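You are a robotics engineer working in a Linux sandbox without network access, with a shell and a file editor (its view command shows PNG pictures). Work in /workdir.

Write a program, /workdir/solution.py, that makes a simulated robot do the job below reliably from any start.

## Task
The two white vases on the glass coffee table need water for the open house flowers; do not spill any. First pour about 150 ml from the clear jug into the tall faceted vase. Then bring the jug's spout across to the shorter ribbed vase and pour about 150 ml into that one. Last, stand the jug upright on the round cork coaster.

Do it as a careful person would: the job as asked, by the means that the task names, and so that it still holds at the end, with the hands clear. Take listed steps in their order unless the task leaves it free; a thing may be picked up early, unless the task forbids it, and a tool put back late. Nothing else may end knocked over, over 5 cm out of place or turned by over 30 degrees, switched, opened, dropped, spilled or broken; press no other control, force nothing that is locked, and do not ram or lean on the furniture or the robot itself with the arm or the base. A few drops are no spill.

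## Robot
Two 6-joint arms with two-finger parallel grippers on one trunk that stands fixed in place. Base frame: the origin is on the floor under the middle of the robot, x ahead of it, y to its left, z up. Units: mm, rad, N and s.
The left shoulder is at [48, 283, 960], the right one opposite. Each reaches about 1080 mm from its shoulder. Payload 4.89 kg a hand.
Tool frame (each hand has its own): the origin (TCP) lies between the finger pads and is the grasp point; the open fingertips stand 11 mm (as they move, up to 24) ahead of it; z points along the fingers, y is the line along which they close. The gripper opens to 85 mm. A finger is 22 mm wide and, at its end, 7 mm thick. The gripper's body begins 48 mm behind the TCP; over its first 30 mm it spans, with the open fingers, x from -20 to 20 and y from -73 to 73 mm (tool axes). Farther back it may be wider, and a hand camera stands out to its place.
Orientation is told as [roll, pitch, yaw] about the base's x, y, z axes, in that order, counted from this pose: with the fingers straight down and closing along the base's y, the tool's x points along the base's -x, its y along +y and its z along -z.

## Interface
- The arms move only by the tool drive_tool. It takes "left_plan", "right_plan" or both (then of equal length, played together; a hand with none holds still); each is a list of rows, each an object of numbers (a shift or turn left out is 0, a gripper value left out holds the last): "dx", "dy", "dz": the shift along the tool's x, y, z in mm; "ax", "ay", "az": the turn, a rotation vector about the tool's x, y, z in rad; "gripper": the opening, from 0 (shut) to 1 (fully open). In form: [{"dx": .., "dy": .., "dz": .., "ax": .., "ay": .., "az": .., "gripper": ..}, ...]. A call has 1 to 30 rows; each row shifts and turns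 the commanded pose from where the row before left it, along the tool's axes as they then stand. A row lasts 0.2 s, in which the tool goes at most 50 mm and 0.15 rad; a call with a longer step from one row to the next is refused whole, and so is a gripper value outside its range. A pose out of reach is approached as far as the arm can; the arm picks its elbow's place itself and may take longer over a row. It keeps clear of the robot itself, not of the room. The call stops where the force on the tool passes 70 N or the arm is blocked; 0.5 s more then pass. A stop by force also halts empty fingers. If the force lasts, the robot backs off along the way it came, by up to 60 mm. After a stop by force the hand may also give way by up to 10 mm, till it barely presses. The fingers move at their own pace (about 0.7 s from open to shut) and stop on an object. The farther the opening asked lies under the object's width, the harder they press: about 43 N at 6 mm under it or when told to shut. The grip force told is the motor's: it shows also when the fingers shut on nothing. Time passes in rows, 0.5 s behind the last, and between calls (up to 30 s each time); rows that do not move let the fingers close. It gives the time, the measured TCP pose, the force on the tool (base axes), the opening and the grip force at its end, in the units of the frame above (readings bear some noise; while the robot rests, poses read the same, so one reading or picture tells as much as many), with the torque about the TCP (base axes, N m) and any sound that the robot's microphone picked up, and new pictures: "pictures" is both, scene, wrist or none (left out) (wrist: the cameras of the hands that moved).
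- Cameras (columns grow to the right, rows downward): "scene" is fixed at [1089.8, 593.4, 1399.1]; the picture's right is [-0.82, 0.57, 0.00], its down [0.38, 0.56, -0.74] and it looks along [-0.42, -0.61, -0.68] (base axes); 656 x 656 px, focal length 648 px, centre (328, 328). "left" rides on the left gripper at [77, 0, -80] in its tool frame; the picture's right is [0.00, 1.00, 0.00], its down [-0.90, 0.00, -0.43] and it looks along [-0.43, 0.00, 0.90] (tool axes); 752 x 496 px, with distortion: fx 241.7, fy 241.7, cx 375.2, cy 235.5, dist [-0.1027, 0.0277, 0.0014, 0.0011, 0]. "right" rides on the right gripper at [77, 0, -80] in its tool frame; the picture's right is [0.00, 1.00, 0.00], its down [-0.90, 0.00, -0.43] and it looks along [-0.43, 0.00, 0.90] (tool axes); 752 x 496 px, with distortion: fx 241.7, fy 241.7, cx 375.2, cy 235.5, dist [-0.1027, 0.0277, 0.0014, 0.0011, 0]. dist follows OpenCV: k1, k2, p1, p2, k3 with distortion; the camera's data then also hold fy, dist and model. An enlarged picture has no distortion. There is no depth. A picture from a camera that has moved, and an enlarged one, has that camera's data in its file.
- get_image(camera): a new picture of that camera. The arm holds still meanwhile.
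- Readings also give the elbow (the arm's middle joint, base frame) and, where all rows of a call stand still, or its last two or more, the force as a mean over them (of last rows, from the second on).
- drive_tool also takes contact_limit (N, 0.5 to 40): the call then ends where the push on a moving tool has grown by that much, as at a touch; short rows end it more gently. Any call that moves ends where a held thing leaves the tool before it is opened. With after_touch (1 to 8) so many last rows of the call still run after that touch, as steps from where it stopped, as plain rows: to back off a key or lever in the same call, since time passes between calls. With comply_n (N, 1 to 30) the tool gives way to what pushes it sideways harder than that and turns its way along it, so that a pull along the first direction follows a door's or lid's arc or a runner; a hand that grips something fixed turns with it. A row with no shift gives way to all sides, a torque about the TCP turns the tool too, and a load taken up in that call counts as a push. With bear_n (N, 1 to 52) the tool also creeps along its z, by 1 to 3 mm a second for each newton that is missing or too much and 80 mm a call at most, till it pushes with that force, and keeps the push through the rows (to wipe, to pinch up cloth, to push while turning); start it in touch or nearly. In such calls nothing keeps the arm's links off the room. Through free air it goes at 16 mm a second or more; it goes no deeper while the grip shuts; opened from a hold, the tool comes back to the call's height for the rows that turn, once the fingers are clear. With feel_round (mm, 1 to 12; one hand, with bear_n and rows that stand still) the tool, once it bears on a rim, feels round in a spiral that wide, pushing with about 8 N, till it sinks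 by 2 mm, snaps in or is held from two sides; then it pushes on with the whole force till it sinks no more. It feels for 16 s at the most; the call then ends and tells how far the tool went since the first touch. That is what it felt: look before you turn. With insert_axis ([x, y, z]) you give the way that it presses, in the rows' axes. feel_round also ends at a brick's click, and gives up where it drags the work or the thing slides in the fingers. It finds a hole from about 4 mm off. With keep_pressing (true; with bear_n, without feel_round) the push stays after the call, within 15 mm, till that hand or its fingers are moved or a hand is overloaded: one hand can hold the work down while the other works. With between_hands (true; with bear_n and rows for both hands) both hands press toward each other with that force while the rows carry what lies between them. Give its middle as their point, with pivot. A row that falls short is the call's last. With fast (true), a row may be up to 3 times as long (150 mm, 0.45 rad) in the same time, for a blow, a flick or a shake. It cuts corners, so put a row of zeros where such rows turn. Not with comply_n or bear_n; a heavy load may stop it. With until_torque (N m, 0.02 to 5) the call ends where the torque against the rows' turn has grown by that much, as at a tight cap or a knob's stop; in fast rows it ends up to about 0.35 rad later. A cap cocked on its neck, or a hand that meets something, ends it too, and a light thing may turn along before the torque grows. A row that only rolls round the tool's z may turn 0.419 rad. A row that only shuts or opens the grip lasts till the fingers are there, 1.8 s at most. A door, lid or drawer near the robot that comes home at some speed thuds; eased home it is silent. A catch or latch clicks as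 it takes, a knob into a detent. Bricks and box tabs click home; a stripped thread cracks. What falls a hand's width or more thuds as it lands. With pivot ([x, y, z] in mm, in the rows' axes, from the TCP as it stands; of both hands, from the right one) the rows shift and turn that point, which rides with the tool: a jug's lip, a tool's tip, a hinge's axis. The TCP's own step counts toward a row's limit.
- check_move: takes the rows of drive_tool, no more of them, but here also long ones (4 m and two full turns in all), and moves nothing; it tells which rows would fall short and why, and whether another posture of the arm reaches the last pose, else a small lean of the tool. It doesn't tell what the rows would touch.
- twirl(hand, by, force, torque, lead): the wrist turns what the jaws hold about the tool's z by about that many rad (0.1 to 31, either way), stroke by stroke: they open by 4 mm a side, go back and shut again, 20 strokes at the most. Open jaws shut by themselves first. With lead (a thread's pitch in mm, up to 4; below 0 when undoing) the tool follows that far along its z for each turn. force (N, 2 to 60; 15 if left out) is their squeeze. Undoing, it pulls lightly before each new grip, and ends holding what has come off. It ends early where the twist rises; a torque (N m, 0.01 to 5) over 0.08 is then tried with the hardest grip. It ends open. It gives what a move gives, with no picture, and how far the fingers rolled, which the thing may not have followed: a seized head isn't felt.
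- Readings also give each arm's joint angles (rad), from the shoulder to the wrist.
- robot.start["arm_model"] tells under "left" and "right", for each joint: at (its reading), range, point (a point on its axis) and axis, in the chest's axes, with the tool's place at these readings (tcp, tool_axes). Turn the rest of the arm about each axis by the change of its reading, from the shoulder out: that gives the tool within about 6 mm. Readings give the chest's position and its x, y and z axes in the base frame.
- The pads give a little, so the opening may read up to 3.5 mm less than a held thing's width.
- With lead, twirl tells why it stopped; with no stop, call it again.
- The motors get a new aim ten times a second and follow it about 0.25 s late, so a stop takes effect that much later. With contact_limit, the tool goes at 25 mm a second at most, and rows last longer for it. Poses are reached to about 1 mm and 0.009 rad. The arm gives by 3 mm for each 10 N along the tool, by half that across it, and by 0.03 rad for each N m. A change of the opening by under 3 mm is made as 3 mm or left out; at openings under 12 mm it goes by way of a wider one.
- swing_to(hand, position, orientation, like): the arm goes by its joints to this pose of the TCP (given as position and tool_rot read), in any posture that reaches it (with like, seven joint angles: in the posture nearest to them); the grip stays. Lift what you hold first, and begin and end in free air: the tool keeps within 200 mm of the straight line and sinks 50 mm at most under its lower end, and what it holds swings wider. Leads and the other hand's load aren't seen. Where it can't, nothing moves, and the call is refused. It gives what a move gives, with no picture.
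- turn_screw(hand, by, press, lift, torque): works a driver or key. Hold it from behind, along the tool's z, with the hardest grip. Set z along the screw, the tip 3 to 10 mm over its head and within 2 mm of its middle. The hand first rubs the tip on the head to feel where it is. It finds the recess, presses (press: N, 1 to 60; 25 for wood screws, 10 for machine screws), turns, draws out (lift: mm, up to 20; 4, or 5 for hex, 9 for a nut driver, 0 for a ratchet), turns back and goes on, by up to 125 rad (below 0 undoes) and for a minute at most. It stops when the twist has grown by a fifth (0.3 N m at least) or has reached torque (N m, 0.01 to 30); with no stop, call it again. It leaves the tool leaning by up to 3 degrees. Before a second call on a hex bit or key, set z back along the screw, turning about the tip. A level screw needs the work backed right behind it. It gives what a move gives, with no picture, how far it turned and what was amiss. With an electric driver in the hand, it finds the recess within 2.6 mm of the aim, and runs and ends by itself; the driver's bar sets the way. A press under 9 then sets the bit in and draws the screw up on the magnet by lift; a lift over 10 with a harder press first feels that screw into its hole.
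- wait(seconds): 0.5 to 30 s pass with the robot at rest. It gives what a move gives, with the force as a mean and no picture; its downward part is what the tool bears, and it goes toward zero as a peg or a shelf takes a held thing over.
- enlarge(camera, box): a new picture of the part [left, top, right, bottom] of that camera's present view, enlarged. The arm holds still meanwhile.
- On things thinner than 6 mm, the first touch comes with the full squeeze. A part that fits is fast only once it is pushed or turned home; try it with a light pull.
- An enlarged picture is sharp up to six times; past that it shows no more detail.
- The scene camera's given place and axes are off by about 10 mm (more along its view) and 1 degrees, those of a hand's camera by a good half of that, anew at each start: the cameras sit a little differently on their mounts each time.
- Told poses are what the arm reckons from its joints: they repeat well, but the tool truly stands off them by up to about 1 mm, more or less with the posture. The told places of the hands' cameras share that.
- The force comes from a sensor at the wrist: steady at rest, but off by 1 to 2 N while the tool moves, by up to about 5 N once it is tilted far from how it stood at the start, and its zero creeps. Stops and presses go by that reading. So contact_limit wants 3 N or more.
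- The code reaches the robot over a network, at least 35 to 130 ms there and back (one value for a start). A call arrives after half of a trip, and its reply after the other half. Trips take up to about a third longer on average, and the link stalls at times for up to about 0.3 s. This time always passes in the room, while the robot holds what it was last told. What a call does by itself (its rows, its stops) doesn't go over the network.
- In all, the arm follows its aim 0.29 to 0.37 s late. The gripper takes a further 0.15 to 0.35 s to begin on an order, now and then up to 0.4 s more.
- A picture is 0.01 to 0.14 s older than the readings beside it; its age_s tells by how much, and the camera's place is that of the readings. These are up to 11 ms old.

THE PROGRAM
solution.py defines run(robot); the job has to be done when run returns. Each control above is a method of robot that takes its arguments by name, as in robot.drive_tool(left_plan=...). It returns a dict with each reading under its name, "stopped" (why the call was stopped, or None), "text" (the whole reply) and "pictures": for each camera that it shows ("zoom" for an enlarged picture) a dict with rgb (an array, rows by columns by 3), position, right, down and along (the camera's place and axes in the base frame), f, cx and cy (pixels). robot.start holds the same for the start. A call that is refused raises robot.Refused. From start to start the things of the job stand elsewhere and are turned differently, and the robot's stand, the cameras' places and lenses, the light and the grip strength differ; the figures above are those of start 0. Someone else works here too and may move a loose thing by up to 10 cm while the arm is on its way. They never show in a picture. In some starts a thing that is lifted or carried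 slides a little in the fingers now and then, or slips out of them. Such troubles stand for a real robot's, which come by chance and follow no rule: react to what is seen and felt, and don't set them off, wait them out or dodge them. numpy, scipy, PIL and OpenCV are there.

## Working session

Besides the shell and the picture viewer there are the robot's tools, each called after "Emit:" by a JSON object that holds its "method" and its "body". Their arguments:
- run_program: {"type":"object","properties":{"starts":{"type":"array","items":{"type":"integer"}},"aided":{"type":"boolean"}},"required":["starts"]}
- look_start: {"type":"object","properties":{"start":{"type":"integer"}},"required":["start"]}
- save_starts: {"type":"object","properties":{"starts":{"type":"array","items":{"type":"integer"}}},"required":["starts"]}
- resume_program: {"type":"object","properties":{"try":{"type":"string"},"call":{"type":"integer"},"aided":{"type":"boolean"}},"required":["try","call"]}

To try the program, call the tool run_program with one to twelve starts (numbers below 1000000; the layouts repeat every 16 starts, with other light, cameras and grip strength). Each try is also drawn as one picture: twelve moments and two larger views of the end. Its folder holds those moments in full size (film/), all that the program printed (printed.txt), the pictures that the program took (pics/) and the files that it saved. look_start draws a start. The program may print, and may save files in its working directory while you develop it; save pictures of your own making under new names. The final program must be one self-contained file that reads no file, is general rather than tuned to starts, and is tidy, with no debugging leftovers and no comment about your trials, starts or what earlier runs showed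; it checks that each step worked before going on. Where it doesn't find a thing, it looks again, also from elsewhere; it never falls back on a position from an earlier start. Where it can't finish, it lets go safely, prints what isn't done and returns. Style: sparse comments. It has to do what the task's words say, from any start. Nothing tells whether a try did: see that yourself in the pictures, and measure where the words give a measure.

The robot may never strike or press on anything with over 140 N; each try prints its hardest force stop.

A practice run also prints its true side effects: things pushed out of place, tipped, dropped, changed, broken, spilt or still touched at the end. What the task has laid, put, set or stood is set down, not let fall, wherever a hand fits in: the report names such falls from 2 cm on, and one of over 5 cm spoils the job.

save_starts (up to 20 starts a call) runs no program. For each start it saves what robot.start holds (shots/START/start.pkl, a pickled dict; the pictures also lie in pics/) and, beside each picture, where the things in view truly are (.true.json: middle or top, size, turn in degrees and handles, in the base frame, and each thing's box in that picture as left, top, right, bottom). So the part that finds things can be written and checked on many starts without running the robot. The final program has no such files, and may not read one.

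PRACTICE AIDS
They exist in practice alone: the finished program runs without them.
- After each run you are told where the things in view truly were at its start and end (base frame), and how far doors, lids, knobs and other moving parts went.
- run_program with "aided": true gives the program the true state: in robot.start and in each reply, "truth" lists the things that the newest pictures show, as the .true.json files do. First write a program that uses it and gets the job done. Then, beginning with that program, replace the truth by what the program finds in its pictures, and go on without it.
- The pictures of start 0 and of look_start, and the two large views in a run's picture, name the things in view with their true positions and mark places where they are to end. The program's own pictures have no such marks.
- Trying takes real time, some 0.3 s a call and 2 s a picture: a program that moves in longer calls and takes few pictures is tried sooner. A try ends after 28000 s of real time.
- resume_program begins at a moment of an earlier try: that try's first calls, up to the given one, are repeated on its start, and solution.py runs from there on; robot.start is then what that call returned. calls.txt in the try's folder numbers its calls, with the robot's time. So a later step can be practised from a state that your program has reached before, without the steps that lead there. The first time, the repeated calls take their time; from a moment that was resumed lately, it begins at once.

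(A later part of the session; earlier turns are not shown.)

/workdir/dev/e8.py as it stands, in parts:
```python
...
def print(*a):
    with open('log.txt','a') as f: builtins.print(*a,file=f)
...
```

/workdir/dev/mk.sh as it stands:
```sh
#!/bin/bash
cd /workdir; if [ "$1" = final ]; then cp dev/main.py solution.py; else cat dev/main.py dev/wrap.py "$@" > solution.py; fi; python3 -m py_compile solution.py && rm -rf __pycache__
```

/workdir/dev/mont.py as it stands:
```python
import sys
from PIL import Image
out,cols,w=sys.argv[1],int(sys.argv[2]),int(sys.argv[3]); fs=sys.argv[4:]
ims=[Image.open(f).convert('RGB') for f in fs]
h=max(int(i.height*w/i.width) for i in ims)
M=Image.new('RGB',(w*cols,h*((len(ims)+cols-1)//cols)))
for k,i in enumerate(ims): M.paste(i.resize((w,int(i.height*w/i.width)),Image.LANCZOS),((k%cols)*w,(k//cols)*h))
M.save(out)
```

Emit:
{"method": "run_program", "body": {"starts": [176,177,178,179,180,181,182,183,188,189,190,191]}}

```text
start 176: the program ran to its end; ended at 372 s after 282 calls; force stops 0; side effects: none; picture: runs/029_start176/film.png
truly, at the start (base frame, mm): water jug middle [696.0, 327.0, 565.0], turned 97.0 degrees; tall faceted vase middle [1017.0, 91.0, 603.0], turned -90.0 degrees; ribbed vase middle [987.0, -44.0, 561.0], turned -91.0 degrees; coaster top [717.0, 78.0, 466.0], turned 179.0 degrees
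truly, at the end (base frame, mm): water jug middle [704.0, 59.0, 571.0], turned -125.0 degrees; tall faceted vase middle [1017.0, 91.0, 603.0], turned -90.0 degrees; ribbed vase middle [987.0, -44.0, 561.0], turned -91.0 degrees; coaster top [717.0, 79.0, 466.0], turned 179.0 degrees; coaster middle [717.0, 79.0, 463.0], turned 179.0 degrees
truly, parts that move: boxwood sprigs turns from -10 (shut) to 10 (open) degrees: 0 at the start, 0 to 0.2 on the way, 0.2 at the end
Poured about 150 ml into the tall faceted vase.
Poured about 149 ml into the ribbed vase.
The jug stands on the coaster.

start 177: the program ran to its end; ended at 317 s after 260 calls; force stops 0; side effects: none; picture: runs/029_start177/film.png
truly, at the start (base frame, mm): water jug middle [756.0, 206.0, 565.0], turned -90.0 degrees; tall faceted vase middle [1043.0, 187.0, 603.0], turned -90.0 degrees; ribbed vase middle [948.0, 76.0, 561.0], turned -90.0 degrees; coaster top [726.0, 10.0, 466.0], turned -90.0 degrees
truly, at the end (base frame, mm): water jug middle [713.0, -10.0, 571.0], turned -125.0 degrees; tall faceted vase middle [1043.0, 187.0, 603.0], turned -90.0 degrees; ribbed vase middle [948.0, 76.0, 561.0], turned -90.0 degrees
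truly, parts that move: boxwood sprigs turns from -10 (shut) to 10 (open) degrees: 0 at the start, 0 to 0.2 on the way, 0.2 at the end
Poured about 150 ml into the tall faceted vase.
Poured about 153 ml into the ribbed vase.
The jug stands on the coaster.

start 178: the program ran to its end; ended at 327 s after 252 calls; force stops 0; side effects: none; picture: runs/029_start178/film.png
truly, at the start (base frame, mm): water jug middle [780.0, 324.0, 565.0], turned -90.0 degrees; tall faceted vase middle [1067.0, 305.0, 603.0], turned -90.0 degrees; ribbed vase middle [972.0, 194.0, 561.0], turned -90.0 degrees; coaster top [750.0, 85.0, 466.0], turned 5.0 degrees
truly, at the end (base frame, mm): water jug middle [737.0, 65.0, 571.0], turned -125.0 degrees; tall faceted vase middle [1067.0, 305.0, 603.0], turned -90.0 degrees; ribbed vase middle [972.0, 194.0, 561.0], turned -90.0 degrees; coaster middle [750.0, 86.0, 463.0], turned 4.0 degrees
truly, parts that move: boxwood sprigs turns from -10 (shut) to 10 (open) degrees: 0 at the start, 0 to 0.2 on the way, 0.2 at the end
Poured about 149 ml into the tall faceted vase.
Poured about 148 ml into the ribbed vase.
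The jug stands on the coaster.

start 179: the program ran to its end; ended at 362 s after 261 calls; force stops 0; side effects: none; picture: runs/029_start179/film.png
truly, at the start (base frame, mm): water jug middle [601.0, 449.0, 565.0], turned 102.0 degrees; tall faceted vase middle [924.0, 157.0, 603.0], turned 6.0 degrees; ribbed vase middle [773.0, 76.0, 561.0], turned -90.0 degrees; coaster top [555.0, 28.0, 466.0], turned 17.0 degrees; boxwood sprigs middle [859.0, 446.0, 648.0], turned to 0.0 degrees (shut -10.0, open 10.0)
truly, at the end (base frame, mm): water jug middle [540.0, 11.0, 571.0], turned -135.0 degrees; tall faceted vase middle [924.0, 157.0, 603.0], turned 6.0 degrees; ribbed vase middle [773.0, 76.0, 561.0], turned -90.0 degrees
truly, parts that move: boxwood sprigs turns from -10 (shut) to 10 (open) degrees: 0 at the start, 0 to 0.2 on the way, 0.2 at the end
Poured about 150 ml into the tall faceted vase.
Poured about 148 ml into the ribbed vase.
The jug stands on the coaster.

start 180: the program ran to its end; ended at 349 s after 254 calls; force stops 0; side effects: none; picture: runs/029_start180/film.png
truly, at the start (base frame, mm): water jug middle [706.0, 233.0, 565.0], turned 6.0 degrees; tall faceted vase middle [1017.0, 13.0, 603.0], turned -90.0 degrees; ribbed vase middle [922.0, -98.0, 561.0], turned -90.0 degrees; coaster top [708.0, -285.0, 466.0], turned -177.0 degrees
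truly, at the end (base frame, mm): water jug middle [694.0, -302.0, 571.0], turned -125.0 degrees; tall faceted vase middle [1017.0, 13.0, 603.0], turned -90.0 degrees; ribbed vase middle [922.0, -98.0, 561.0], turned -90.0 degrees; coaster top [708.0, -285.0, 466.0], turned -176.0 degrees; coaster middle [708.0, -285.0, 463.0], turned -176.0 degrees
truly, parts that move: boxwood sprigs turns from -10 (shut) to 10 (open) degrees: 0 at the start, 0 to 0.2 on the way, 0.2 at the end
Poured about 150 ml into the tall faceted vase.
Poured about 153 ml into the ribbed vase.
The jug stands on the coaster.

start 181: the program ran to its end; ended at 330 s after 265 calls; force stops 0; side effects: none; picture: runs/029_start181/film.png
truly, at the start (base frame, mm): water jug middle [654.0, 206.0, 565.0], turned -90.0 degrees; tall faceted vase middle [941.0, 187.0, 603.0], turned -90.0 degrees; ribbed vase middle [846.0, 76.0, 561.0], turned -90.0 degrees; coaster top [621.0, -83.0, 466.0], turned -150.0 degrees
truly, at the end (base frame, mm): water jug middle [606.0, -104.0, 571.0], turned -125.0 degrees; tall faceted vase middle [941.0, 187.0, 603.0], turned -90.0 degrees; ribbed vase middle [846.0, 76.0, 561.0], turned -90.0 degrees; coaster middle [621.0, -83.0, 463.0], turned -150.0 degrees
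truly, parts that move: boxwood sprigs turns from -10 (shut) to 10 (open) degrees: 0 at the start, 0 to 0.2 on the way, 0.2 at the end
Poured about 150 ml into the tall faceted vase.
Poured about 149 ml into the ribbed vase.
The jug stands on the coaster.

start 182: the program ran to its end; ended at 347 s after 264 calls; force stops 0; side effects: none; picture: runs/029_start182/film.png
truly, at the start (base frame, mm): water jug middle [599.0, 156.0, 565.0], turned -90.0 degrees; tall faceted vase middle [886.0, 137.0, 603.0], turned -90.0 degrees; ribbed vase middle [791.0, 26.0, 561.0], turned -90.0 degrees; coaster top [569.0, -40.0, 466.0], turned -90.0 degrees
truly, at the end (base frame, mm): water jug middle [554.0, -57.0, 571.0], turned -135.0 degrees; tall faceted vase middle [886.0, 137.0, 603.0], turned -90.0 degrees; ribbed vase middle [791.0, 26.0, 561.0], turned -90.0 degrees
truly, parts that move: boxwood sprigs turns from -10 (shut) to 10 (open) degrees: 0 at the start, 0 to 0.2 on the way, 0.2 at the end
Poured about 149 ml into the tall faceted vase.
Poured about 148 ml into the ribbed vase.
The jug stands on the coaster.

start 183: the program ran to its end; ended at 350 s after 273 calls; force stops 0; side effects: none; picture: runs/029_start183/film.png
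truly, at the start (base frame, mm): water jug middle [778.0, 315.0, 565.0], turned -17.0 degrees; tall faceted vase middle [1045.0, 82.0, 603.0], turned -168.0 degrees; ribbed vase middle [918.0, -67.0, 561.0], turned -179.0 degrees; coaster top [698.0, -184.0, 466.0], turned 114.0 degrees
truly, at the end (base frame, mm): water jug middle [688.0, -204.0, 571.0], turned -125.0 degrees; tall faceted vase middle [1045.0, 82.0, 603.0], turned -168.0 degrees; ribbed vase middle [918.0, -67.0, 561.0], turned -179.0 degrees; coaster top [698.0, -183.0, 466.0], turned 114.0 degrees; coaster middle [698.0, -183.0, 463.0], turned 114.0 degrees
truly, parts that move: boxwood sprigs turns from -10 (shut) to 10 (open) degrees: 0 at the start, 0 to 0.2 on the way, 0.2 at the end
Poured about 146 ml into the tall faceted vase.
Poured about 155 ml into the ribbed vase.
The jug stands on the coaster.

start 188: the program ran to its end; ended at 338 s after 254 calls; force stops 0; side effects: none; picture: runs/029_start188/film.png
truly, at the start (base frame, mm): water jug middle [727.0, 206.0, 565.0], turned -90.0 degrees; tall faceted vase middle [1014.0, 187.0, 603.0], turned -90.0 degrees; ribbed vase middle [919.0, 76.0, 561.0], turned -90.0 degrees; coaster top [707.0, -69.0, 466.0], turned 3.0 degrees
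truly, at the end (base frame, mm): water jug middle [695.0, -88.0, 571.0], turned -125.0 degrees; tall faceted vase middle [1014.0, 187.0, 603.0], turned -90.0 degrees; ribbed vase middle [919.0, 76.0, 561.0], turned -90.0 degrees
truly, parts that move: boxwood sprigs turns from -10 (shut) to 10 (open) degrees: 0 at the start, 0 to 0.2 on the way, 0.2 at the end
Poured about 151 ml into the tall faceted vase.
Poured about 153 ml into the ribbed vase.
The jug stands on the coaster.

start 189: the program ran to its end; ended at 313 s after 250 calls; force stops 0; side effects: none; picture: runs/029_start189/film.png
truly, at the start (base frame, mm): water jug middle [752.0, 391.0, 565.0], turned -106.0 degrees; tall faceted vase middle [1017.0, 138.0, 603.0], turned -90.0 degrees; ribbed vase middle [922.0, 27.0, 561.0], turned -90.0 degrees; coaster top [709.0, -57.0, 466.0], turned 3.0 degrees
truly, at the end (base frame, mm): water jug middle [696.0, -78.0, 571.0], turned -125.0 degrees; tall faceted vase middle [1017.0, 138.0, 603.0], turned -90.0 degrees; ribbed vase middle [922.0, 27.0, 561.0], turned -90.0 degrees; coaster middle [709.0, -57.0, 463.0], turned 3.0 degrees
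truly, parts that move: boxwood sprigs turns from -10 (shut) to 10 (open) degrees: 0 at the start, 0 to 0.2 on the way, 0.2 at the end
Poured about 148 ml into the tall faceted vase.
Poured about 149 ml into the ribbed vase.
The jug stands on the coaster.

start 190: the program ran to its end; ended at 330 s after 252 calls; force stops 0; side effects: none; picture: runs/029_start190/film.png
truly, at the start (base frame, mm): water jug middle [734.0, 156.0, 565.0], turned -90.0 degrees; tall faceted vase middle [1021.0, 137.0, 603.0], turned -90.0 degrees; ribbed vase middle [926.0, 26.0, 561.0], turned -90.0 degrees; coaster top [703.0, -7.0, 466.0], turned -108.0 degrees
truly, at the end (base frame, mm): water jug middle [690.0, -26.0, 571.0], turned -125.0 degrees; tall faceted vase middle [1021.0, 137.0, 603.0], turned -90.0 degrees; ribbed vase middle [926.0, 26.0, 561.0], turned -90.0 degrees
truly, parts that move: boxwood sprigs turns from -10 (shut) to 10 (open) degrees: 0 at the start, 0 to 0.2 on the way, 0.2 at the end
Poured about 151 ml into the tall faceted vase.
Poured about 150 ml into the ribbed vase.
The jug stands on the coaster.

start 191: the program ran to its end; ended at 317 s after 244 calls; force stops 0; side effects: none; picture: runs/029_start191/film.png
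truly, at the start (base frame, mm): water jug middle [639.0, 256.0, 565.0], turned -90.0 degrees; tall faceted vase middle [937.0, 264.0, 603.0], turned 176.0 degrees; ribbed vase middle [831.0, 126.0, 561.0], turned -90.0 degrees; coaster top [609.0, 60.0, 466.0], turned -90.0 degrees
truly, at the end (base frame, mm): water jug middle [598.0, 40.0, 571.0], turned -125.0 degrees; tall faceted vase middle [937.0, 264.0, 603.0], turned 176.0 degrees; ribbed vase middle [831.0, 126.0, 561.0], turned -90.0 degrees; coaster middle [609.0, 61.0, 463.0], turned -90.0 degrees
truly, parts that move: boxwood sprigs turns from -10 (shut) to 10 (open) degrees: 0 at the start, 0 to 0.2 on the way, 0.2 at the end
Poured about 151 ml into the tall faceted vase.
Poured about 149 ml into the ribbed vase.
The jug stands on the coaster.
```

```bash
cd /workdir; ls runs/029_start179/film; cat runs/029_start179/printed.txt; python3 - <<'E'
import numpy as np
R=[(704,59,-125,717,78),(713,-10,-125,726,10),(737,65,-125,750,85),(540,11,-135,555,28),(694,-302,-125,708,-285),(606,-104,-125,621,-83),(554,-57,-135,569,-40),(688,-204,-125,698,-184),(695,-88,-125,707,-69),(696,-78,-125,709,-57),(690,-26,-125,703,-7),(598,40,-125,609,60)]
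print([round(float(np.hypot(x-24.5*np.cos(np.radians(a))-u,y-24.5*np.sin(np.radians(a))-v)),1) for x,y,a,u,v in R])
E
```

```text
00_0s.png
01_19s.png
02_45s.png
03_63s.png
04_97s.png
05_116s.png
06_147s.png
07_173s.png
08_216s.png
09_255s.png
10_319s.png
11_362s.png
Poured about 150 ml into the tall faceted vase.
Poured about 148 ml into the ribbed vase.
The jug stands on the coaster.
[1.5, 1.1, 1.1, 2.3, 3.1, 1.3, 2.3, 4.1, 2.3, 1.4, 1.5, 3.1]
```

View /workdir/runs/029_start179/film.png

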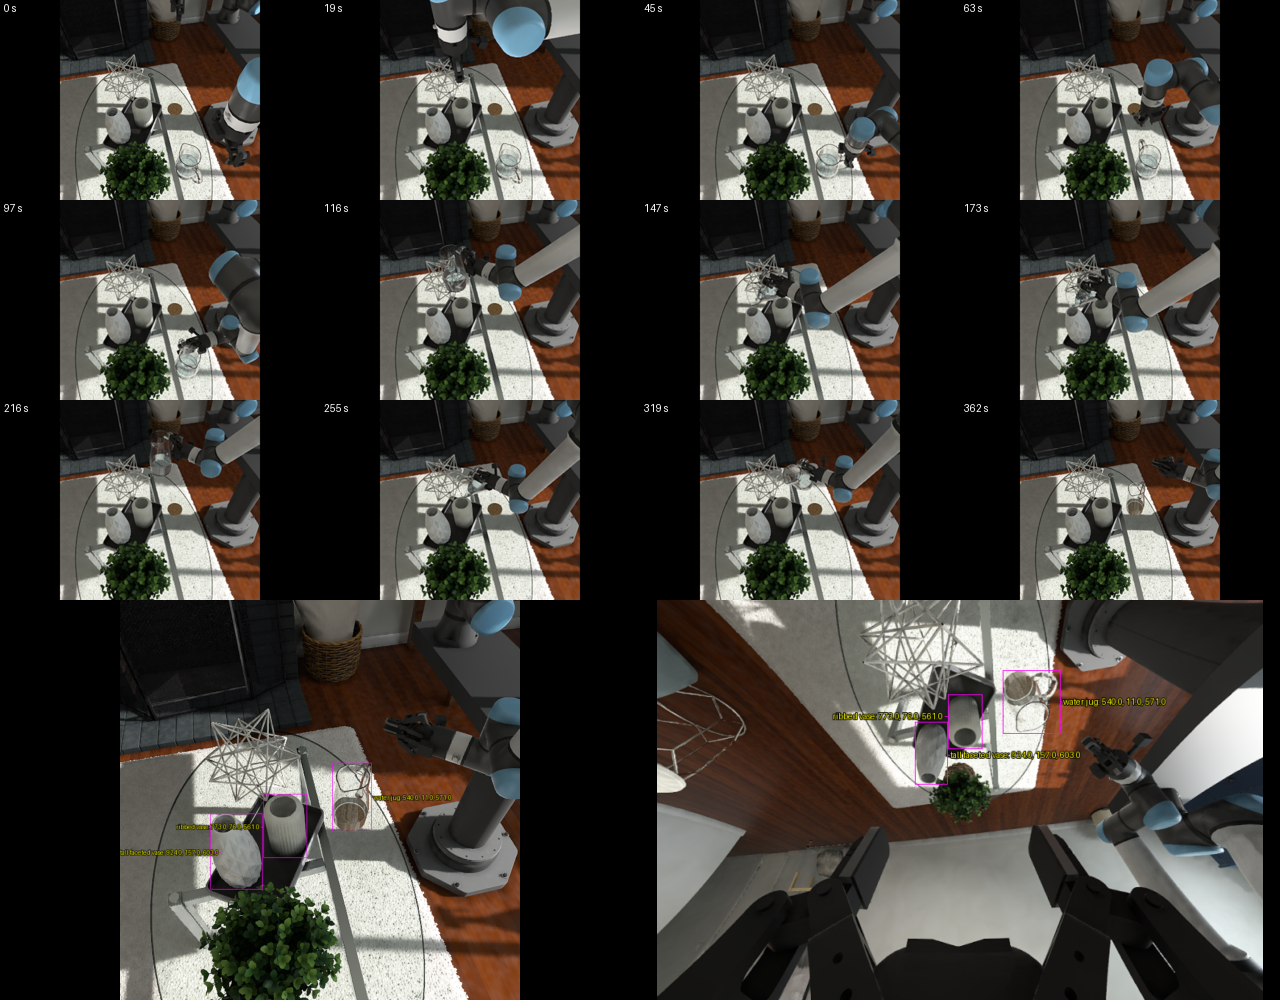

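```bash
cd /workdir && cat dev/virt.py
```

```text
# one of the two pours goes beside the tray, so that the spill report gives the true amount
_pour = Job.pour; _moved = Job.has_moved
def pour(self, vase, other):
    which = (TALL, RIBBED)[int(_R['robot'].start['left_position'][0] * 10) % 2 == 0]
    if vase is not which: return _pour(self, vase, other)
    real = self.places[vase]; print('VIRTUAL', vase.name)
    self.places[vase] = (np.array([700., 400, 760]), np.eye(3))
    Job.has_moved = lambda *a, **k: False
    try: _pour(self, vase, other)
    finally: Job.has_moved = _moved; self.places[vase] = real
Job.pour = pour
```

```bash
cd /workdir && dev/mk.sh dev/virt.py && echo built
```

```text
built
```

Emit:
{"method": "run_program", "body": {"starts": [165,166,168,169,170,172,174,175], "aided": true}}

```text
start 165: the program ran to its end; ended at 330 s after 262 calls; force stops 0; side effects: spilled 145 ml or g; something was spilt; picture: runs/030_start165/film.png
truly, at the start (base frame, mm): water jug middle [654.0, 206.0, 565.0], turned -90.0 degrees; tall faceted vase middle [941.0, 187.0, 603.0], turned -90.0 degrees; ribbed vase middle [846.0, 76.0, 561.0], turned -90.0 degrees; coaster top [621.0, -83.0, 466.0], turned -150.0 degrees
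truly, at the end (base frame, mm): water jug middle [610.0, -104.0, 571.0], turned -125.0 degrees; tall faceted vase middle [941.0, 187.0, 603.0], turned -90.0 degrees; ribbed vase middle [846.0, 76.0, 561.0], turned -90.0 degrees; coaster middle [621.0, -82.0, 463.0], turned -150.0 degrees
truly, parts that move: boxwood sprigs turns from -10 (shut) to 10 (open) degrees: 0 at the start, 0 to 0.2 on the way, 0.2 at the end
Poured about 148 ml into the tall faceted vase.
VIRTUAL ribbed vase
Poured about 149 ml into the ribbed vase.
The jug stands on the coaster.

start 166: the program ran to its end; ended at 331 s after 257 calls; force stops 0; side effects: spilled 150 ml or g; something was spilt; picture: runs/030_start166/film.png
truly, at the start (base frame, mm): water jug middle [599.0, 156.0, 565.0], turned -90.0 degrees; tall faceted vase middle [886.0, 137.0, 603.0], turned -90.0 degrees; ribbed vase middle [791.0, 26.0, 561.0], turned -90.0 degrees; coaster top [569.0, -40.0, 466.0], turned -90.0 degrees; boxwood sprigs middle [877.0, 396.0, 648.0], turned to 0.0 degrees (shut -10.0, open 10.0)
truly, at the end (base frame, mm): water jug middle [553.0, -56.0, 571.0], turned -135.0 degrees; tall faceted vase middle [886.0, 137.0, 603.0], turned -90.0 degrees; ribbed vase middle [791.0, 26.0, 561.0], turned -90.0 degrees
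truly, parts that move: boxwood sprigs turns from -10 (shut) to 10 (open) degrees: 0 at the start, 0 to 0.2 on the way, 0.2 at the end
VIRTUAL tall faceted vase
Poured about 151 ml into the tall faceted vase.
Poured about 149 ml into the ribbed vase.
The jug stands on the coaster.

start 168: the program ran to its end; ended at 343 s after 256 calls; force stops 0; side effects: spilled 144 ml or g; something was spilt; picture: runs/030_start168/film.png
truly, at the start (base frame, mm): water jug middle [715.0, 206.0, 565.0], turned -90.0 degrees; tall faceted vase middle [1002.0, 187.0, 603.0], turned -90.0 degrees; ribbed vase middle [907.0, 76.0, 561.0], turned -90.0 degrees; coaster top [680.0, -20.0, 466.0], turned 180.0 degrees
truly, at the end (base frame, mm): water jug middle [667.0, -39.0, 571.0], turned -126.0 degrees; tall faceted vase middle [1002.0, 187.0, 603.0], turned -90.0 degrees; ribbed vase middle [907.0, 76.0, 561.0], turned -90.0 degrees
truly, parts that move: boxwood sprigs turns from -10 (shut) to 10 (open) degrees: 0 at the start, 0 to 0.1 on the way, 0.1 at the end
VIRTUAL tall faceted vase
Poured about 148 ml into the tall faceted vase.
Poured about 149 ml into the ribbed vase.
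The jug stands on the coaster.

start 169: the program ran to its end; ended at 309 s after 242 calls; force stops 0; side effects: spilled 137 ml or g; something was spilt; picture: runs/030_start169/film.png
truly, at the start (base frame, mm): water jug middle [730.0, 292.0, 565.0], turned -90.0 degrees; tall faceted vase middle [1017.0, 273.0, 603.0], turned -90.0 degrees; ribbed vase middle [922.0, 162.0, 561.0], turned -90.0 degrees; coaster top [695.0, -18.0, 466.0], turned 3.0 degrees
truly, at the end (base frame, mm): water jug middle [681.0, -38.0, 571.0], turned -126.0 degrees; tall faceted vase middle [1017.0, 273.0, 603.0], turned -90.0 degrees; ribbed vase middle [922.0, 162.0, 561.0], turned -90.0 degrees
truly, parts that move: boxwood sprigs turns from -10 (shut) to 10 (open) degrees: 0 at the start, 0 to 0.2 on the way, 0.2 at the end
Poured about 148 ml into the tall faceted vase.
VIRTUAL ribbed vase
Poured about 149 ml into the ribbed vase.
The jug stands on the coaster.

start 170: the program ran to its end; ended at 314 s after 255 calls; force stops 0; side effects: spilled 149 ml or g; something was spilt; picture: runs/030_start170/film.png
truly, at the start (base frame, mm): water jug middle [581.0, 206.0, 565.0], turned -90.0 degrees; tall faceted vase middle [868.0, 187.0, 603.0], turned -90.0 degrees; ribbed vase middle [773.0, 76.0, 561.0], turned -90.0 degrees; coaster top [553.0, 22.0, 466.0], turned 99.0 degrees
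truly, at the end (base frame, mm): water jug middle [536.0, 4.0, 571.0], turned -135.0 degrees; tall faceted vase middle [868.0, 187.0, 603.0], turned -90.0 degrees; ribbed vase middle [773.0, 76.0, 561.0], turned -90.0 degrees; coaster middle [553.0, 23.0, 463.0], turned 99.0 degrees
truly, parts that move: boxwood sprigs turns from -10 (shut) to 10 (open) degrees: 0 at the start, 0 to 0.3 on the way, 0.3 at the end
Poured about 149 ml into the tall faceted vase.
VIRTUAL ribbed vase
Poured about 148 ml into the ribbed vase.
The jug stands on the coaster.

start 172: the program ran to its end; ended at 323 s after 255 calls; force stops 0; side effects: spilled 153 ml or g; something was spilt; picture: runs/030_start172/film.png
truly, at the start (base frame, mm): water jug middle [727.0, 206.0, 565.0], turned -90.0 degrees; tall faceted vase middle [1014.0, 187.0, 603.0], turned -90.0 degrees; ribbed vase middle [919.0, 76.0, 561.0], turned -90.0 degrees; coaster top [707.0, -69.0, 466.0], turned 3.0 degrees
truly, at the end (base frame, mm): water jug middle [695.0, -90.0, 571.0], turned -125.0 degrees; tall faceted vase middle [1014.0, 187.0, 603.0], turned -90.0 degrees; ribbed vase middle [919.0, 76.0, 561.0], turned -90.0 degrees; coaster middle [707.0, -68.0, 463.0], turned 3.0 degrees
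truly, parts that move: boxwood sprigs turns from -10 (shut) to 10 (open) degrees: 0 at the start, 0 to 0.2 on the way, 0.2 at the end
Poured about 150 ml into the tall faceted vase.
VIRTUAL ribbed vase
Poured about 152 ml into the ribbed vase.
The jug stands on the coaster.

start 174: the program ran to its end; ended at 315 s after 249 calls; force stops 0; side effects: spilled 146 ml or g; something was spilt; picture: runs/030_start174/film.png
truly, at the start (base frame, mm): water jug middle [734.0, 156.0, 565.0], turned -90.0 degrees; tall faceted vase middle [1021.0, 137.0, 603.0], turned -90.0 degrees; ribbed vase middle [926.0, 26.0, 561.0], turned -90.0 degrees; coaster top [703.0, -7.0, 466.0], turned -108.0 degrees
truly, at the end (base frame, mm): water jug middle [690.0, -26.0, 571.0], turned -125.0 degrees; tall faceted vase middle [1021.0, 137.0, 603.0], turned -90.0 degrees; ribbed vase middle [926.0, 26.0, 561.0], turned -90.0 degrees; coaster middle [703.0, -7.0, 463.0], turned -108.0 degrees
truly, parts that move: boxwood sprigs turns from -10 (shut) to 10 (open) degrees: 0 at the start, 0 to 0.1 on the way, 0.1 at the end
VIRTUAL tall faceted vase
Poured about 149 ml into the tall faceted vase.
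Poured about 150 ml into the ribbed vase.
The jug stands on the coaster.

start 175: the program ran to its end; ended at 327 s after 264 calls; force stops 0; side effects: spilled 149 ml or g; something was spilt; picture: runs/030_start175/film.png
truly, at the start (base frame, mm): water jug middle [639.0, 256.0, 565.0], turned -90.0 degrees; tall faceted vase middle [937.0, 264.0, 603.0], turned 176.0 degrees; ribbed vase middle [831.0, 126.0, 561.0], turned -90.0 degrees; coaster top [609.0, 60.0, 466.0], turned -90.0 degrees
truly, at the end (base frame, mm): water jug middle [597.0, 38.0, 571.0], turned -125.0 degrees; tall faceted vase middle [937.0, 264.0, 603.0], turned 176.0 degrees; ribbed vase middle [831.0, 126.0, 561.0], turned -90.0 degrees; coaster middle [610.0, 60.0, 463.0], turned -90.0 degrees
truly, parts that move: boxwood sprigs turns from -10 (shut) to 10 (open) degrees: 0 at the start, 0 to 0.2 on the way, 0.2 at the end
VIRTUAL tall faceted vase
Poured about 150 ml into the tall faceted vase.
Poured about 151 ml into the ribbed vase.
The jug stands on the coaster.
```

```bash
cd /workdir && dev/mk.sh final && cmp solution.py runs/029_start176/solution.py && echo "final restored"
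```

```text
final restored
```

Emit:
{"method": "run_program", "body": {"starts": [200,201,202,203,208,211,212,215,222,223,227,231]}}

```text
start 200: the program ran to its end; ended at 321 s after 260 calls; force stops 0; side effects: none; picture: runs/031_start200/film.png
truly, at the start (base frame, mm): water jug middle [715.0, 206.0, 565.0], turned -90.0 degrees; tall faceted vase middle [1002.0, 187.0, 603.0], turned -90.0 degrees; ribbed vase middle [907.0, 76.0, 561.0], turned -90.0 degrees; coaster top [680.0, -20.0, 466.0], turned 180.0 degrees
truly, at the end (base frame, mm): water jug middle [666.0, -39.0, 571.0], turned -125.0 degrees; tall faceted vase middle [1002.0, 187.0, 603.0], turned -90.0 degrees; ribbed vase middle [907.0, 76.0, 561.0], turned -90.0 degrees; coaster middle [681.0, -20.0, 463.0], turned -180.0 degrees
truly, parts that move: boxwood sprigs turns from -10 (shut) to 10 (open) degrees: 0 at the start, 0 to 0.2 on the way, 0.2 at the end
Poured about 153 ml into the tall faceted vase.
Poured about 150 ml into the ribbed vase.
The jug stands on the coaster.

start 201: the program ran to its end; ended at 337 s after 256 calls; force stops 0; side effects: none; picture: runs/031_start201/film.png
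truly, at the start (base frame, mm): water jug middle [730.0, 292.0, 565.0], turned -90.0 degrees; tall faceted vase middle [1017.0, 273.0, 603.0], turned -90.0 degrees; ribbed vase middle [922.0, 162.0, 561.0], turned -90.0 degrees; coaster top [695.0, -18.0, 466.0], turned 3.0 degrees
truly, at the end (base frame, mm): water jug middle [683.0, -38.0, 571.0], turned -125.0 degrees; tall faceted vase middle [1017.0, 273.0, 603.0], turned -90.0 degrees; ribbed vase middle [922.0, 162.0, 561.0], turned -90.0 degrees; coaster middle [695.0, -17.0, 463.0], turned 3.0 degrees
truly, parts that move: boxwood sprigs turns from -10 (shut) to 10 (open) degrees: 0 at the start, 0 to 0.2 on the way, 0.2 at the end
Poured about 148 ml into the tall faceted vase.
Poured about 148 ml into the ribbed vase.
The jug stands on the coaster.

start 202: the program ran to its end; ended at 332 s after 267 calls; force stops 0; side effects: none; picture: runs/031_start202/film.png
truly, at the start (base frame, mm): water jug middle [581.0, 206.0, 565.0], turned -90.0 degrees; tall faceted vase middle [868.0, 187.0, 603.0], turned -90.0 degrees; ribbed vase middle [773.0, 76.0, 561.0], turned -90.0 degrees; coaster top [553.0, 22.0, 466.0], turned 99.0 degrees; boxwood sprigs middle [859.0, 446.0, 648.0], turned to 0.0 degrees (shut -10.0, open 10.0)
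truly, at the end (base frame, mm): water jug middle [538.0, 8.0, 571.0], turned -135.0 degrees; tall faceted vase middle [868.0, 187.0, 603.0], turned -90.0 degrees; ribbed vase middle [773.0, 76.0, 561.0], turned -90.0 degrees; coaster middle [554.0, 22.0, 463.0], turned 99.0 degrees
truly, parts that move: boxwood sprigs turns from -10 (shut) to 10 (open) degrees: 0 at the start, 0 to 0.2 on the way, 0.2 at the end
Poured about 154 ml into the tall faceted vase.
Poured about 148 ml into the ribbed vase.
The jug stands on the coaster.

start 203: the program ran to its end; ended at 325 s after 260 calls; force stops 0; side effects: none; picture: runs/031_start203/film.png
truly, at the start (base frame, mm): water jug middle [730.0, 328.0, 565.0], turned -90.0 degrees; tall faceted vase middle [1017.0, 309.0, 603.0], turned -90.0 degrees; ribbed vase middle [922.0, 198.0, 561.0], turned -90.0 degrees; coaster top [706.0, 92.0, 466.0], turned -180.0 degrees
truly, at the end (base frame, mm): water jug middle [694.0, 73.0, 571.0], turned -126.0 degrees; tall faceted vase middle [1017.0, 309.0, 603.0], turned -90.0 degrees; ribbed vase middle [922.0, 198.0, 561.0], turned -90.0 degrees
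truly, parts that move: boxwood sprigs turns from -10 (shut) to 10 (open) degrees: 0 at the start, 0 to 0.2 on the way, 0.2 at the end
Poured about 158 ml into the tall faceted vase.
Poured about 148 ml into the ribbed vase.
The jug stands on the coaster.

start 208: the program ran to its end; ended at 371 s after 281 calls; force stops 0; side effects: none; picture: runs/031_start208/film.png
truly, at the start (base frame, mm): water jug middle [696.0, 327.0, 565.0], turned 97.0 degrees; tall faceted vase middle [1017.0, 91.0, 603.0], turned -90.0 degrees; ribbed vase middle [987.0, -44.0, 561.0], turned -91.0 degrees; coaster top [717.0, 78.0, 466.0], turned 179.0 degrees
truly, at the end (base frame, mm): water jug middle [703.0, 58.0, 571.0], turned -126.0 degrees; tall faceted vase middle [1017.0, 91.0, 603.0], turned -90.0 degrees; ribbed vase middle [987.0, -44.0, 561.0], turned -91.0 degrees; coaster top [718.0, 79.0, 466.0], turned 179.0 degrees; coaster middle [718.0, 79.0, 463.0], turned 179.0 degrees
truly, parts that move: boxwood sprigs turns from -10 (shut) to 10 (open) degrees: 0 at the start, 0 to 0.2 on the way, 0.2 at the end
Poured about 148 ml into the tall faceted vase.
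Poured about 151 ml into the ribbed vase.
The jug stands on the coaster.

start 211: the program ran to its end; ended at 367 s after 281 calls; force stops 0; side effects: none; picture: runs/031_start211/film.png
truly, at the start (base frame, mm): water jug middle [601.0, 449.0, 565.0], turned 102.0 degrees; tall faceted vase middle [924.0, 157.0, 603.0], turned 6.0 degrees; ribbed vase middle [773.0, 76.0, 561.0], turned -90.0 degrees; coaster top [555.0, 28.0, 466.0], turned 17.0 degrees
truly, at the end (base frame, mm): water jug middle [537.0, 11.0, 571.0], turned -136.0 degrees; tall faceted vase middle [924.0, 157.0, 603.0], turned 6.0 degrees; ribbed vase middle [773.0, 76.0, 561.0], turned -90.0 degrees; coaster middle [555.0, 27.0, 463.0], turned 17.0 degrees
truly, parts that move: boxwood sprigs turns from -10 (shut) to 10 (open) degrees: 0 at the start, 0 to 0.2 on the way, 0.2 at the end
Poured about 161 ml into the tall faceted vase.
Poured about 149 ml into the ribbed vase.
The jug stands on the coaster.

start 212: the program ran to its end; ended at 341 s after 257 calls; force stops 0; side effects: none; picture: runs/031_start212/film.png
truly, at the start (base frame, mm): water jug middle [706.0, 233.0, 565.0], turned 6.0 degrees; tall faceted vase middle [1017.0, 13.0, 603.0], turned -90.0 degrees; ribbed vase middle [922.0, -98.0, 561.0], turned -90.0 degrees; coaster top [708.0, -285.0, 466.0], turned -177.0 degrees
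truly, at the end (base frame, mm): water jug middle [696.0, -304.0, 571.0], turned -125.0 degrees; tall faceted vase middle [1017.0, 13.0, 603.0], turned -90.0 degrees; ribbed vase middle [922.0, -98.0, 561.0], turned -90.0 degrees; coaster top [708.0, -284.0, 466.0], turned -177.0 degrees; coaster middle [708.0, -284.0, 463.0], turned -177.0 degrees
truly, parts that move: boxwood sprigs turns from -10 (shut) to 10 (open) degrees: 0 at the start, 0 to 0.2 on the way, 0.2 at the end
Poured about 148 ml into the tall faceted vase.
Poured about 149 ml into the ribbed vase.
The jug stands on the coaster.

start 215: the program ran to its end; ended at 354 s after 264 calls; force stops 0; side effects: none; picture: runs/031_start215/film.png
truly, at the start (base frame, mm): water jug middle [778.0, 315.0, 565.0], turned -17.0 degrees; tall faceted vase middle [1045.0, 82.0, 603.0], turned -168.0 degrees; ribbed vase middle [918.0, -67.0, 561.0], turned -179.0 degrees; coaster top [698.0, -184.0, 466.0], turned 114.0 degrees
truly, at the end (base frame, mm): water jug middle [685.0, -201.0, 571.0], turned -124.0 degrees; tall faceted vase middle [1045.0, 82.0, 603.0], turned -168.0 degrees; ribbed vase middle [918.0, -67.0, 561.0], turned -179.0 degrees; coaster middle [699.0, -183.0, 463.0], turned 114.0 degrees
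truly, parts that move: boxwood sprigs turns from -10 (shut) to 10 (open) degrees: 0 at the start, 0 to 0.2 on the way, 0.2 at the end
Poured about 150 ml into the tall faceted vase.
Poured about 149 ml into the ribbed vase.
The jug stands on the coaster.

start 222: the program ran to its end; ended at 339 s after 261 calls; force stops 0; side effects: none; picture: runs/031_start222/film.png
truly, at the start (base frame, mm): water jug middle [734.0, 156.0, 565.0], turned -90.0 degrees; tall faceted vase middle [1021.0, 137.0, 603.0], turned -90.0 degrees; ribbed vase middle [926.0, 26.0, 561.0], turned -90.0 degrees; coaster top [703.0, -7.0, 466.0], turned -108.0 degrees
truly, at the end (base frame, mm): water jug middle [689.0, -28.0, 571.0], turned -125.0 degrees; tall faceted vase middle [1021.0, 137.0, 603.0], turned -90.0 degrees; ribbed vase middle [926.0, 26.0, 561.0], turned -90.0 degrees; coaster middle [703.0, -7.0, 463.0], turned -107.0 degrees
truly, parts that move: boxwood sprigs turns from -10 (shut) to 10 (open) degrees: 0 at the start, 0 to 0.2 on the way, 0.2 at the end
Poured about 148 ml into the tall faceted vase.
Poured about 149 ml into the ribbed vase.
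The jug stands on the coaster.

start 223: the program ran to its end; ended at 338 s after 269 calls; force stops 0; side effects: none; picture: runs/031_start223/film.png
truly, at the start (base frame, mm): water jug middle [639.0, 256.0, 565.0], turned -90.0 degrees; tall faceted vase middle [937.0, 264.0, 603.0], turned 176.0 degrees; ribbed vase middle [831.0, 126.0, 561.0], turned -90.0 degrees; coaster top [609.0, 60.0, 466.0], turned -90.0 degrees
truly, at the end (base frame, mm): water jug middle [596.0, 40.0, 571.0], turned -125.0 degrees; tall faceted vase middle [937.0, 264.0, 603.0], turned 176.0 degrees; ribbed vase middle [831.0, 126.0, 561.0], turned -90.0 degrees
truly, parts that move: boxwood sprigs turns from -10 (shut) to 10 (open) degrees: 0 at the start, 0 to 0.2 on the way, 0.2 at the end
Poured about 146 ml into the tall faceted vase.
Poured about 150 ml into the ribbed vase.
The jug stands on the coaster.

start 227: the program ran to its end; ended at 364 s after 262 calls; force stops 0; side effects: none; picture: runs/031_start227/film.png
truly, at the start (base frame, mm): water jug middle [601.0, 449.0, 565.0], turned 102.0 degrees; tall faceted vase middle [924.0, 157.0, 603.0], turned 6.0 degrees; ribbed vase middle [773.0, 76.0, 561.0], turned -90.0 degrees; coaster top [555.0, 28.0, 466.0], turned 17.0 degrees; boxwood sprigs middle [859.0, 446.0, 648.0], turned to 0.0 degrees (shut -10.0, open 10.0)
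truly, at the end (base frame, mm): water jug middle [541.0, 11.0, 571.0], turned -136.0 degrees; tall faceted vase middle [924.0, 157.0, 603.0], turned 6.0 degrees; ribbed vase middle [773.0, 76.0, 561.0], turned -90.0 degrees
truly, parts that move: boxwood sprigs turns from -10 (shut) to 10 (open) degrees: 0 at the start, 0 to 0.2 on the way, 0.2 at the end
Poured about 153 ml into the tall faceted vase.
Poured about 150 ml into the ribbed vase.
The jug stands on the coaster.

start 231: the program ran to its end; ended at 375 s after 276 calls; force stops 0; side effects: none; picture: runs/031_start231/film.png
truly, at the start (base frame, mm): water jug middle [778.0, 315.0, 565.0], turned -17.0 degrees; tall faceted vase middle [1045.0, 82.0, 603.0], turned -168.0 degrees; ribbed vase middle [918.0, -67.0, 561.0], turned -179.0 degrees; coaster top [698.0, -184.0, 466.0], turned 114.0 degrees
truly, at the end (base frame, mm): water jug middle [686.0, -202.0, 571.0], turned -125.0 degrees; tall faceted vase middle [1045.0, 82.0, 603.0], turned -168.0 degrees; ribbed vase middle [918.0, -67.0, 561.0], turned -179.0 degrees; coaster top [699.0, -183.0, 466.0], turned 114.0 degrees
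truly, parts that move: boxwood sprigs turns from -10 (shut) to 10 (open) degrees: 0 at the start, 0 to 0.2 on the way, 0.2 at the end
Poured about 148 ml into the tall faceted vase.
Poured about 149 ml into the ribbed vase.
The jug stands on the coaster.
```

```bash
cd /workdir; python3 dev/mont.py /tmp/m.png 4 380 runs/031_*/film/11_*.png; cmp solution.py runs/031_start200/solution.py && cmp solution.py dev/main.py && echo same; python3 - <<'E'
import numpy as np
R=[(666,-39,-125,680,-20),(683,-38,-125,695,-18),(538,8,-135,553,22),(694,73,-126,706,92),(703,58,-126,717,78),(537,11,-136,555,28),(696,-304,-125,708,-285),(685,-201,-124,698,-184),(689,-28,-125,703,-7),(596,40,-125,609,60),(541,11,-136,555,28),(686,-202,-125,698,-184)]
print([round(float(np.hypot(x-24.5*np.cos(np.radians(a))-u,y-24.5*np.sin(np.radians(a))-v)),1) for x,y,a,u,v in R])
E
```

```text
same
[1.1, 2.1, 4.1, 2.5, 0.4, 0.4, 2.3, 3.4, 0.9, 1.1, 3.6, 2.9]
```

View /tmp/m.png

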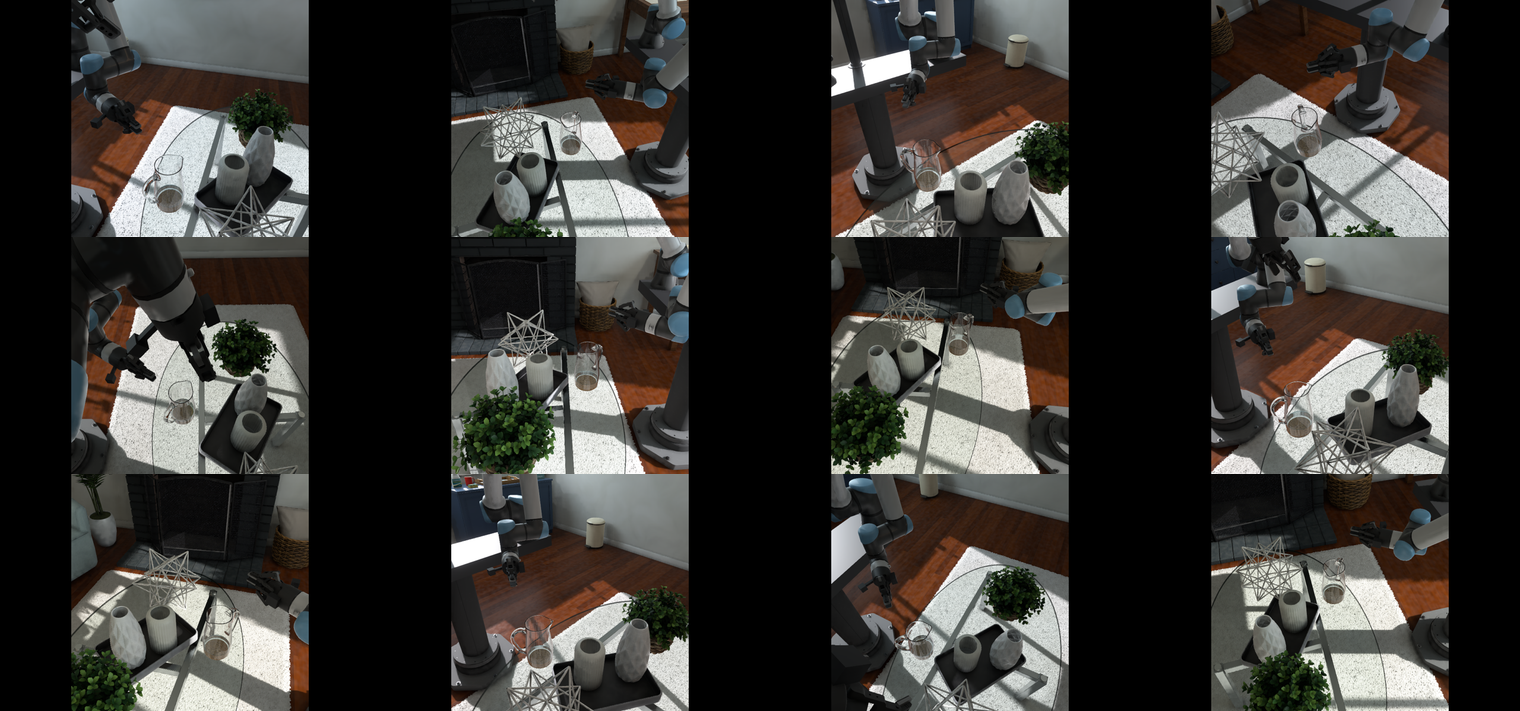

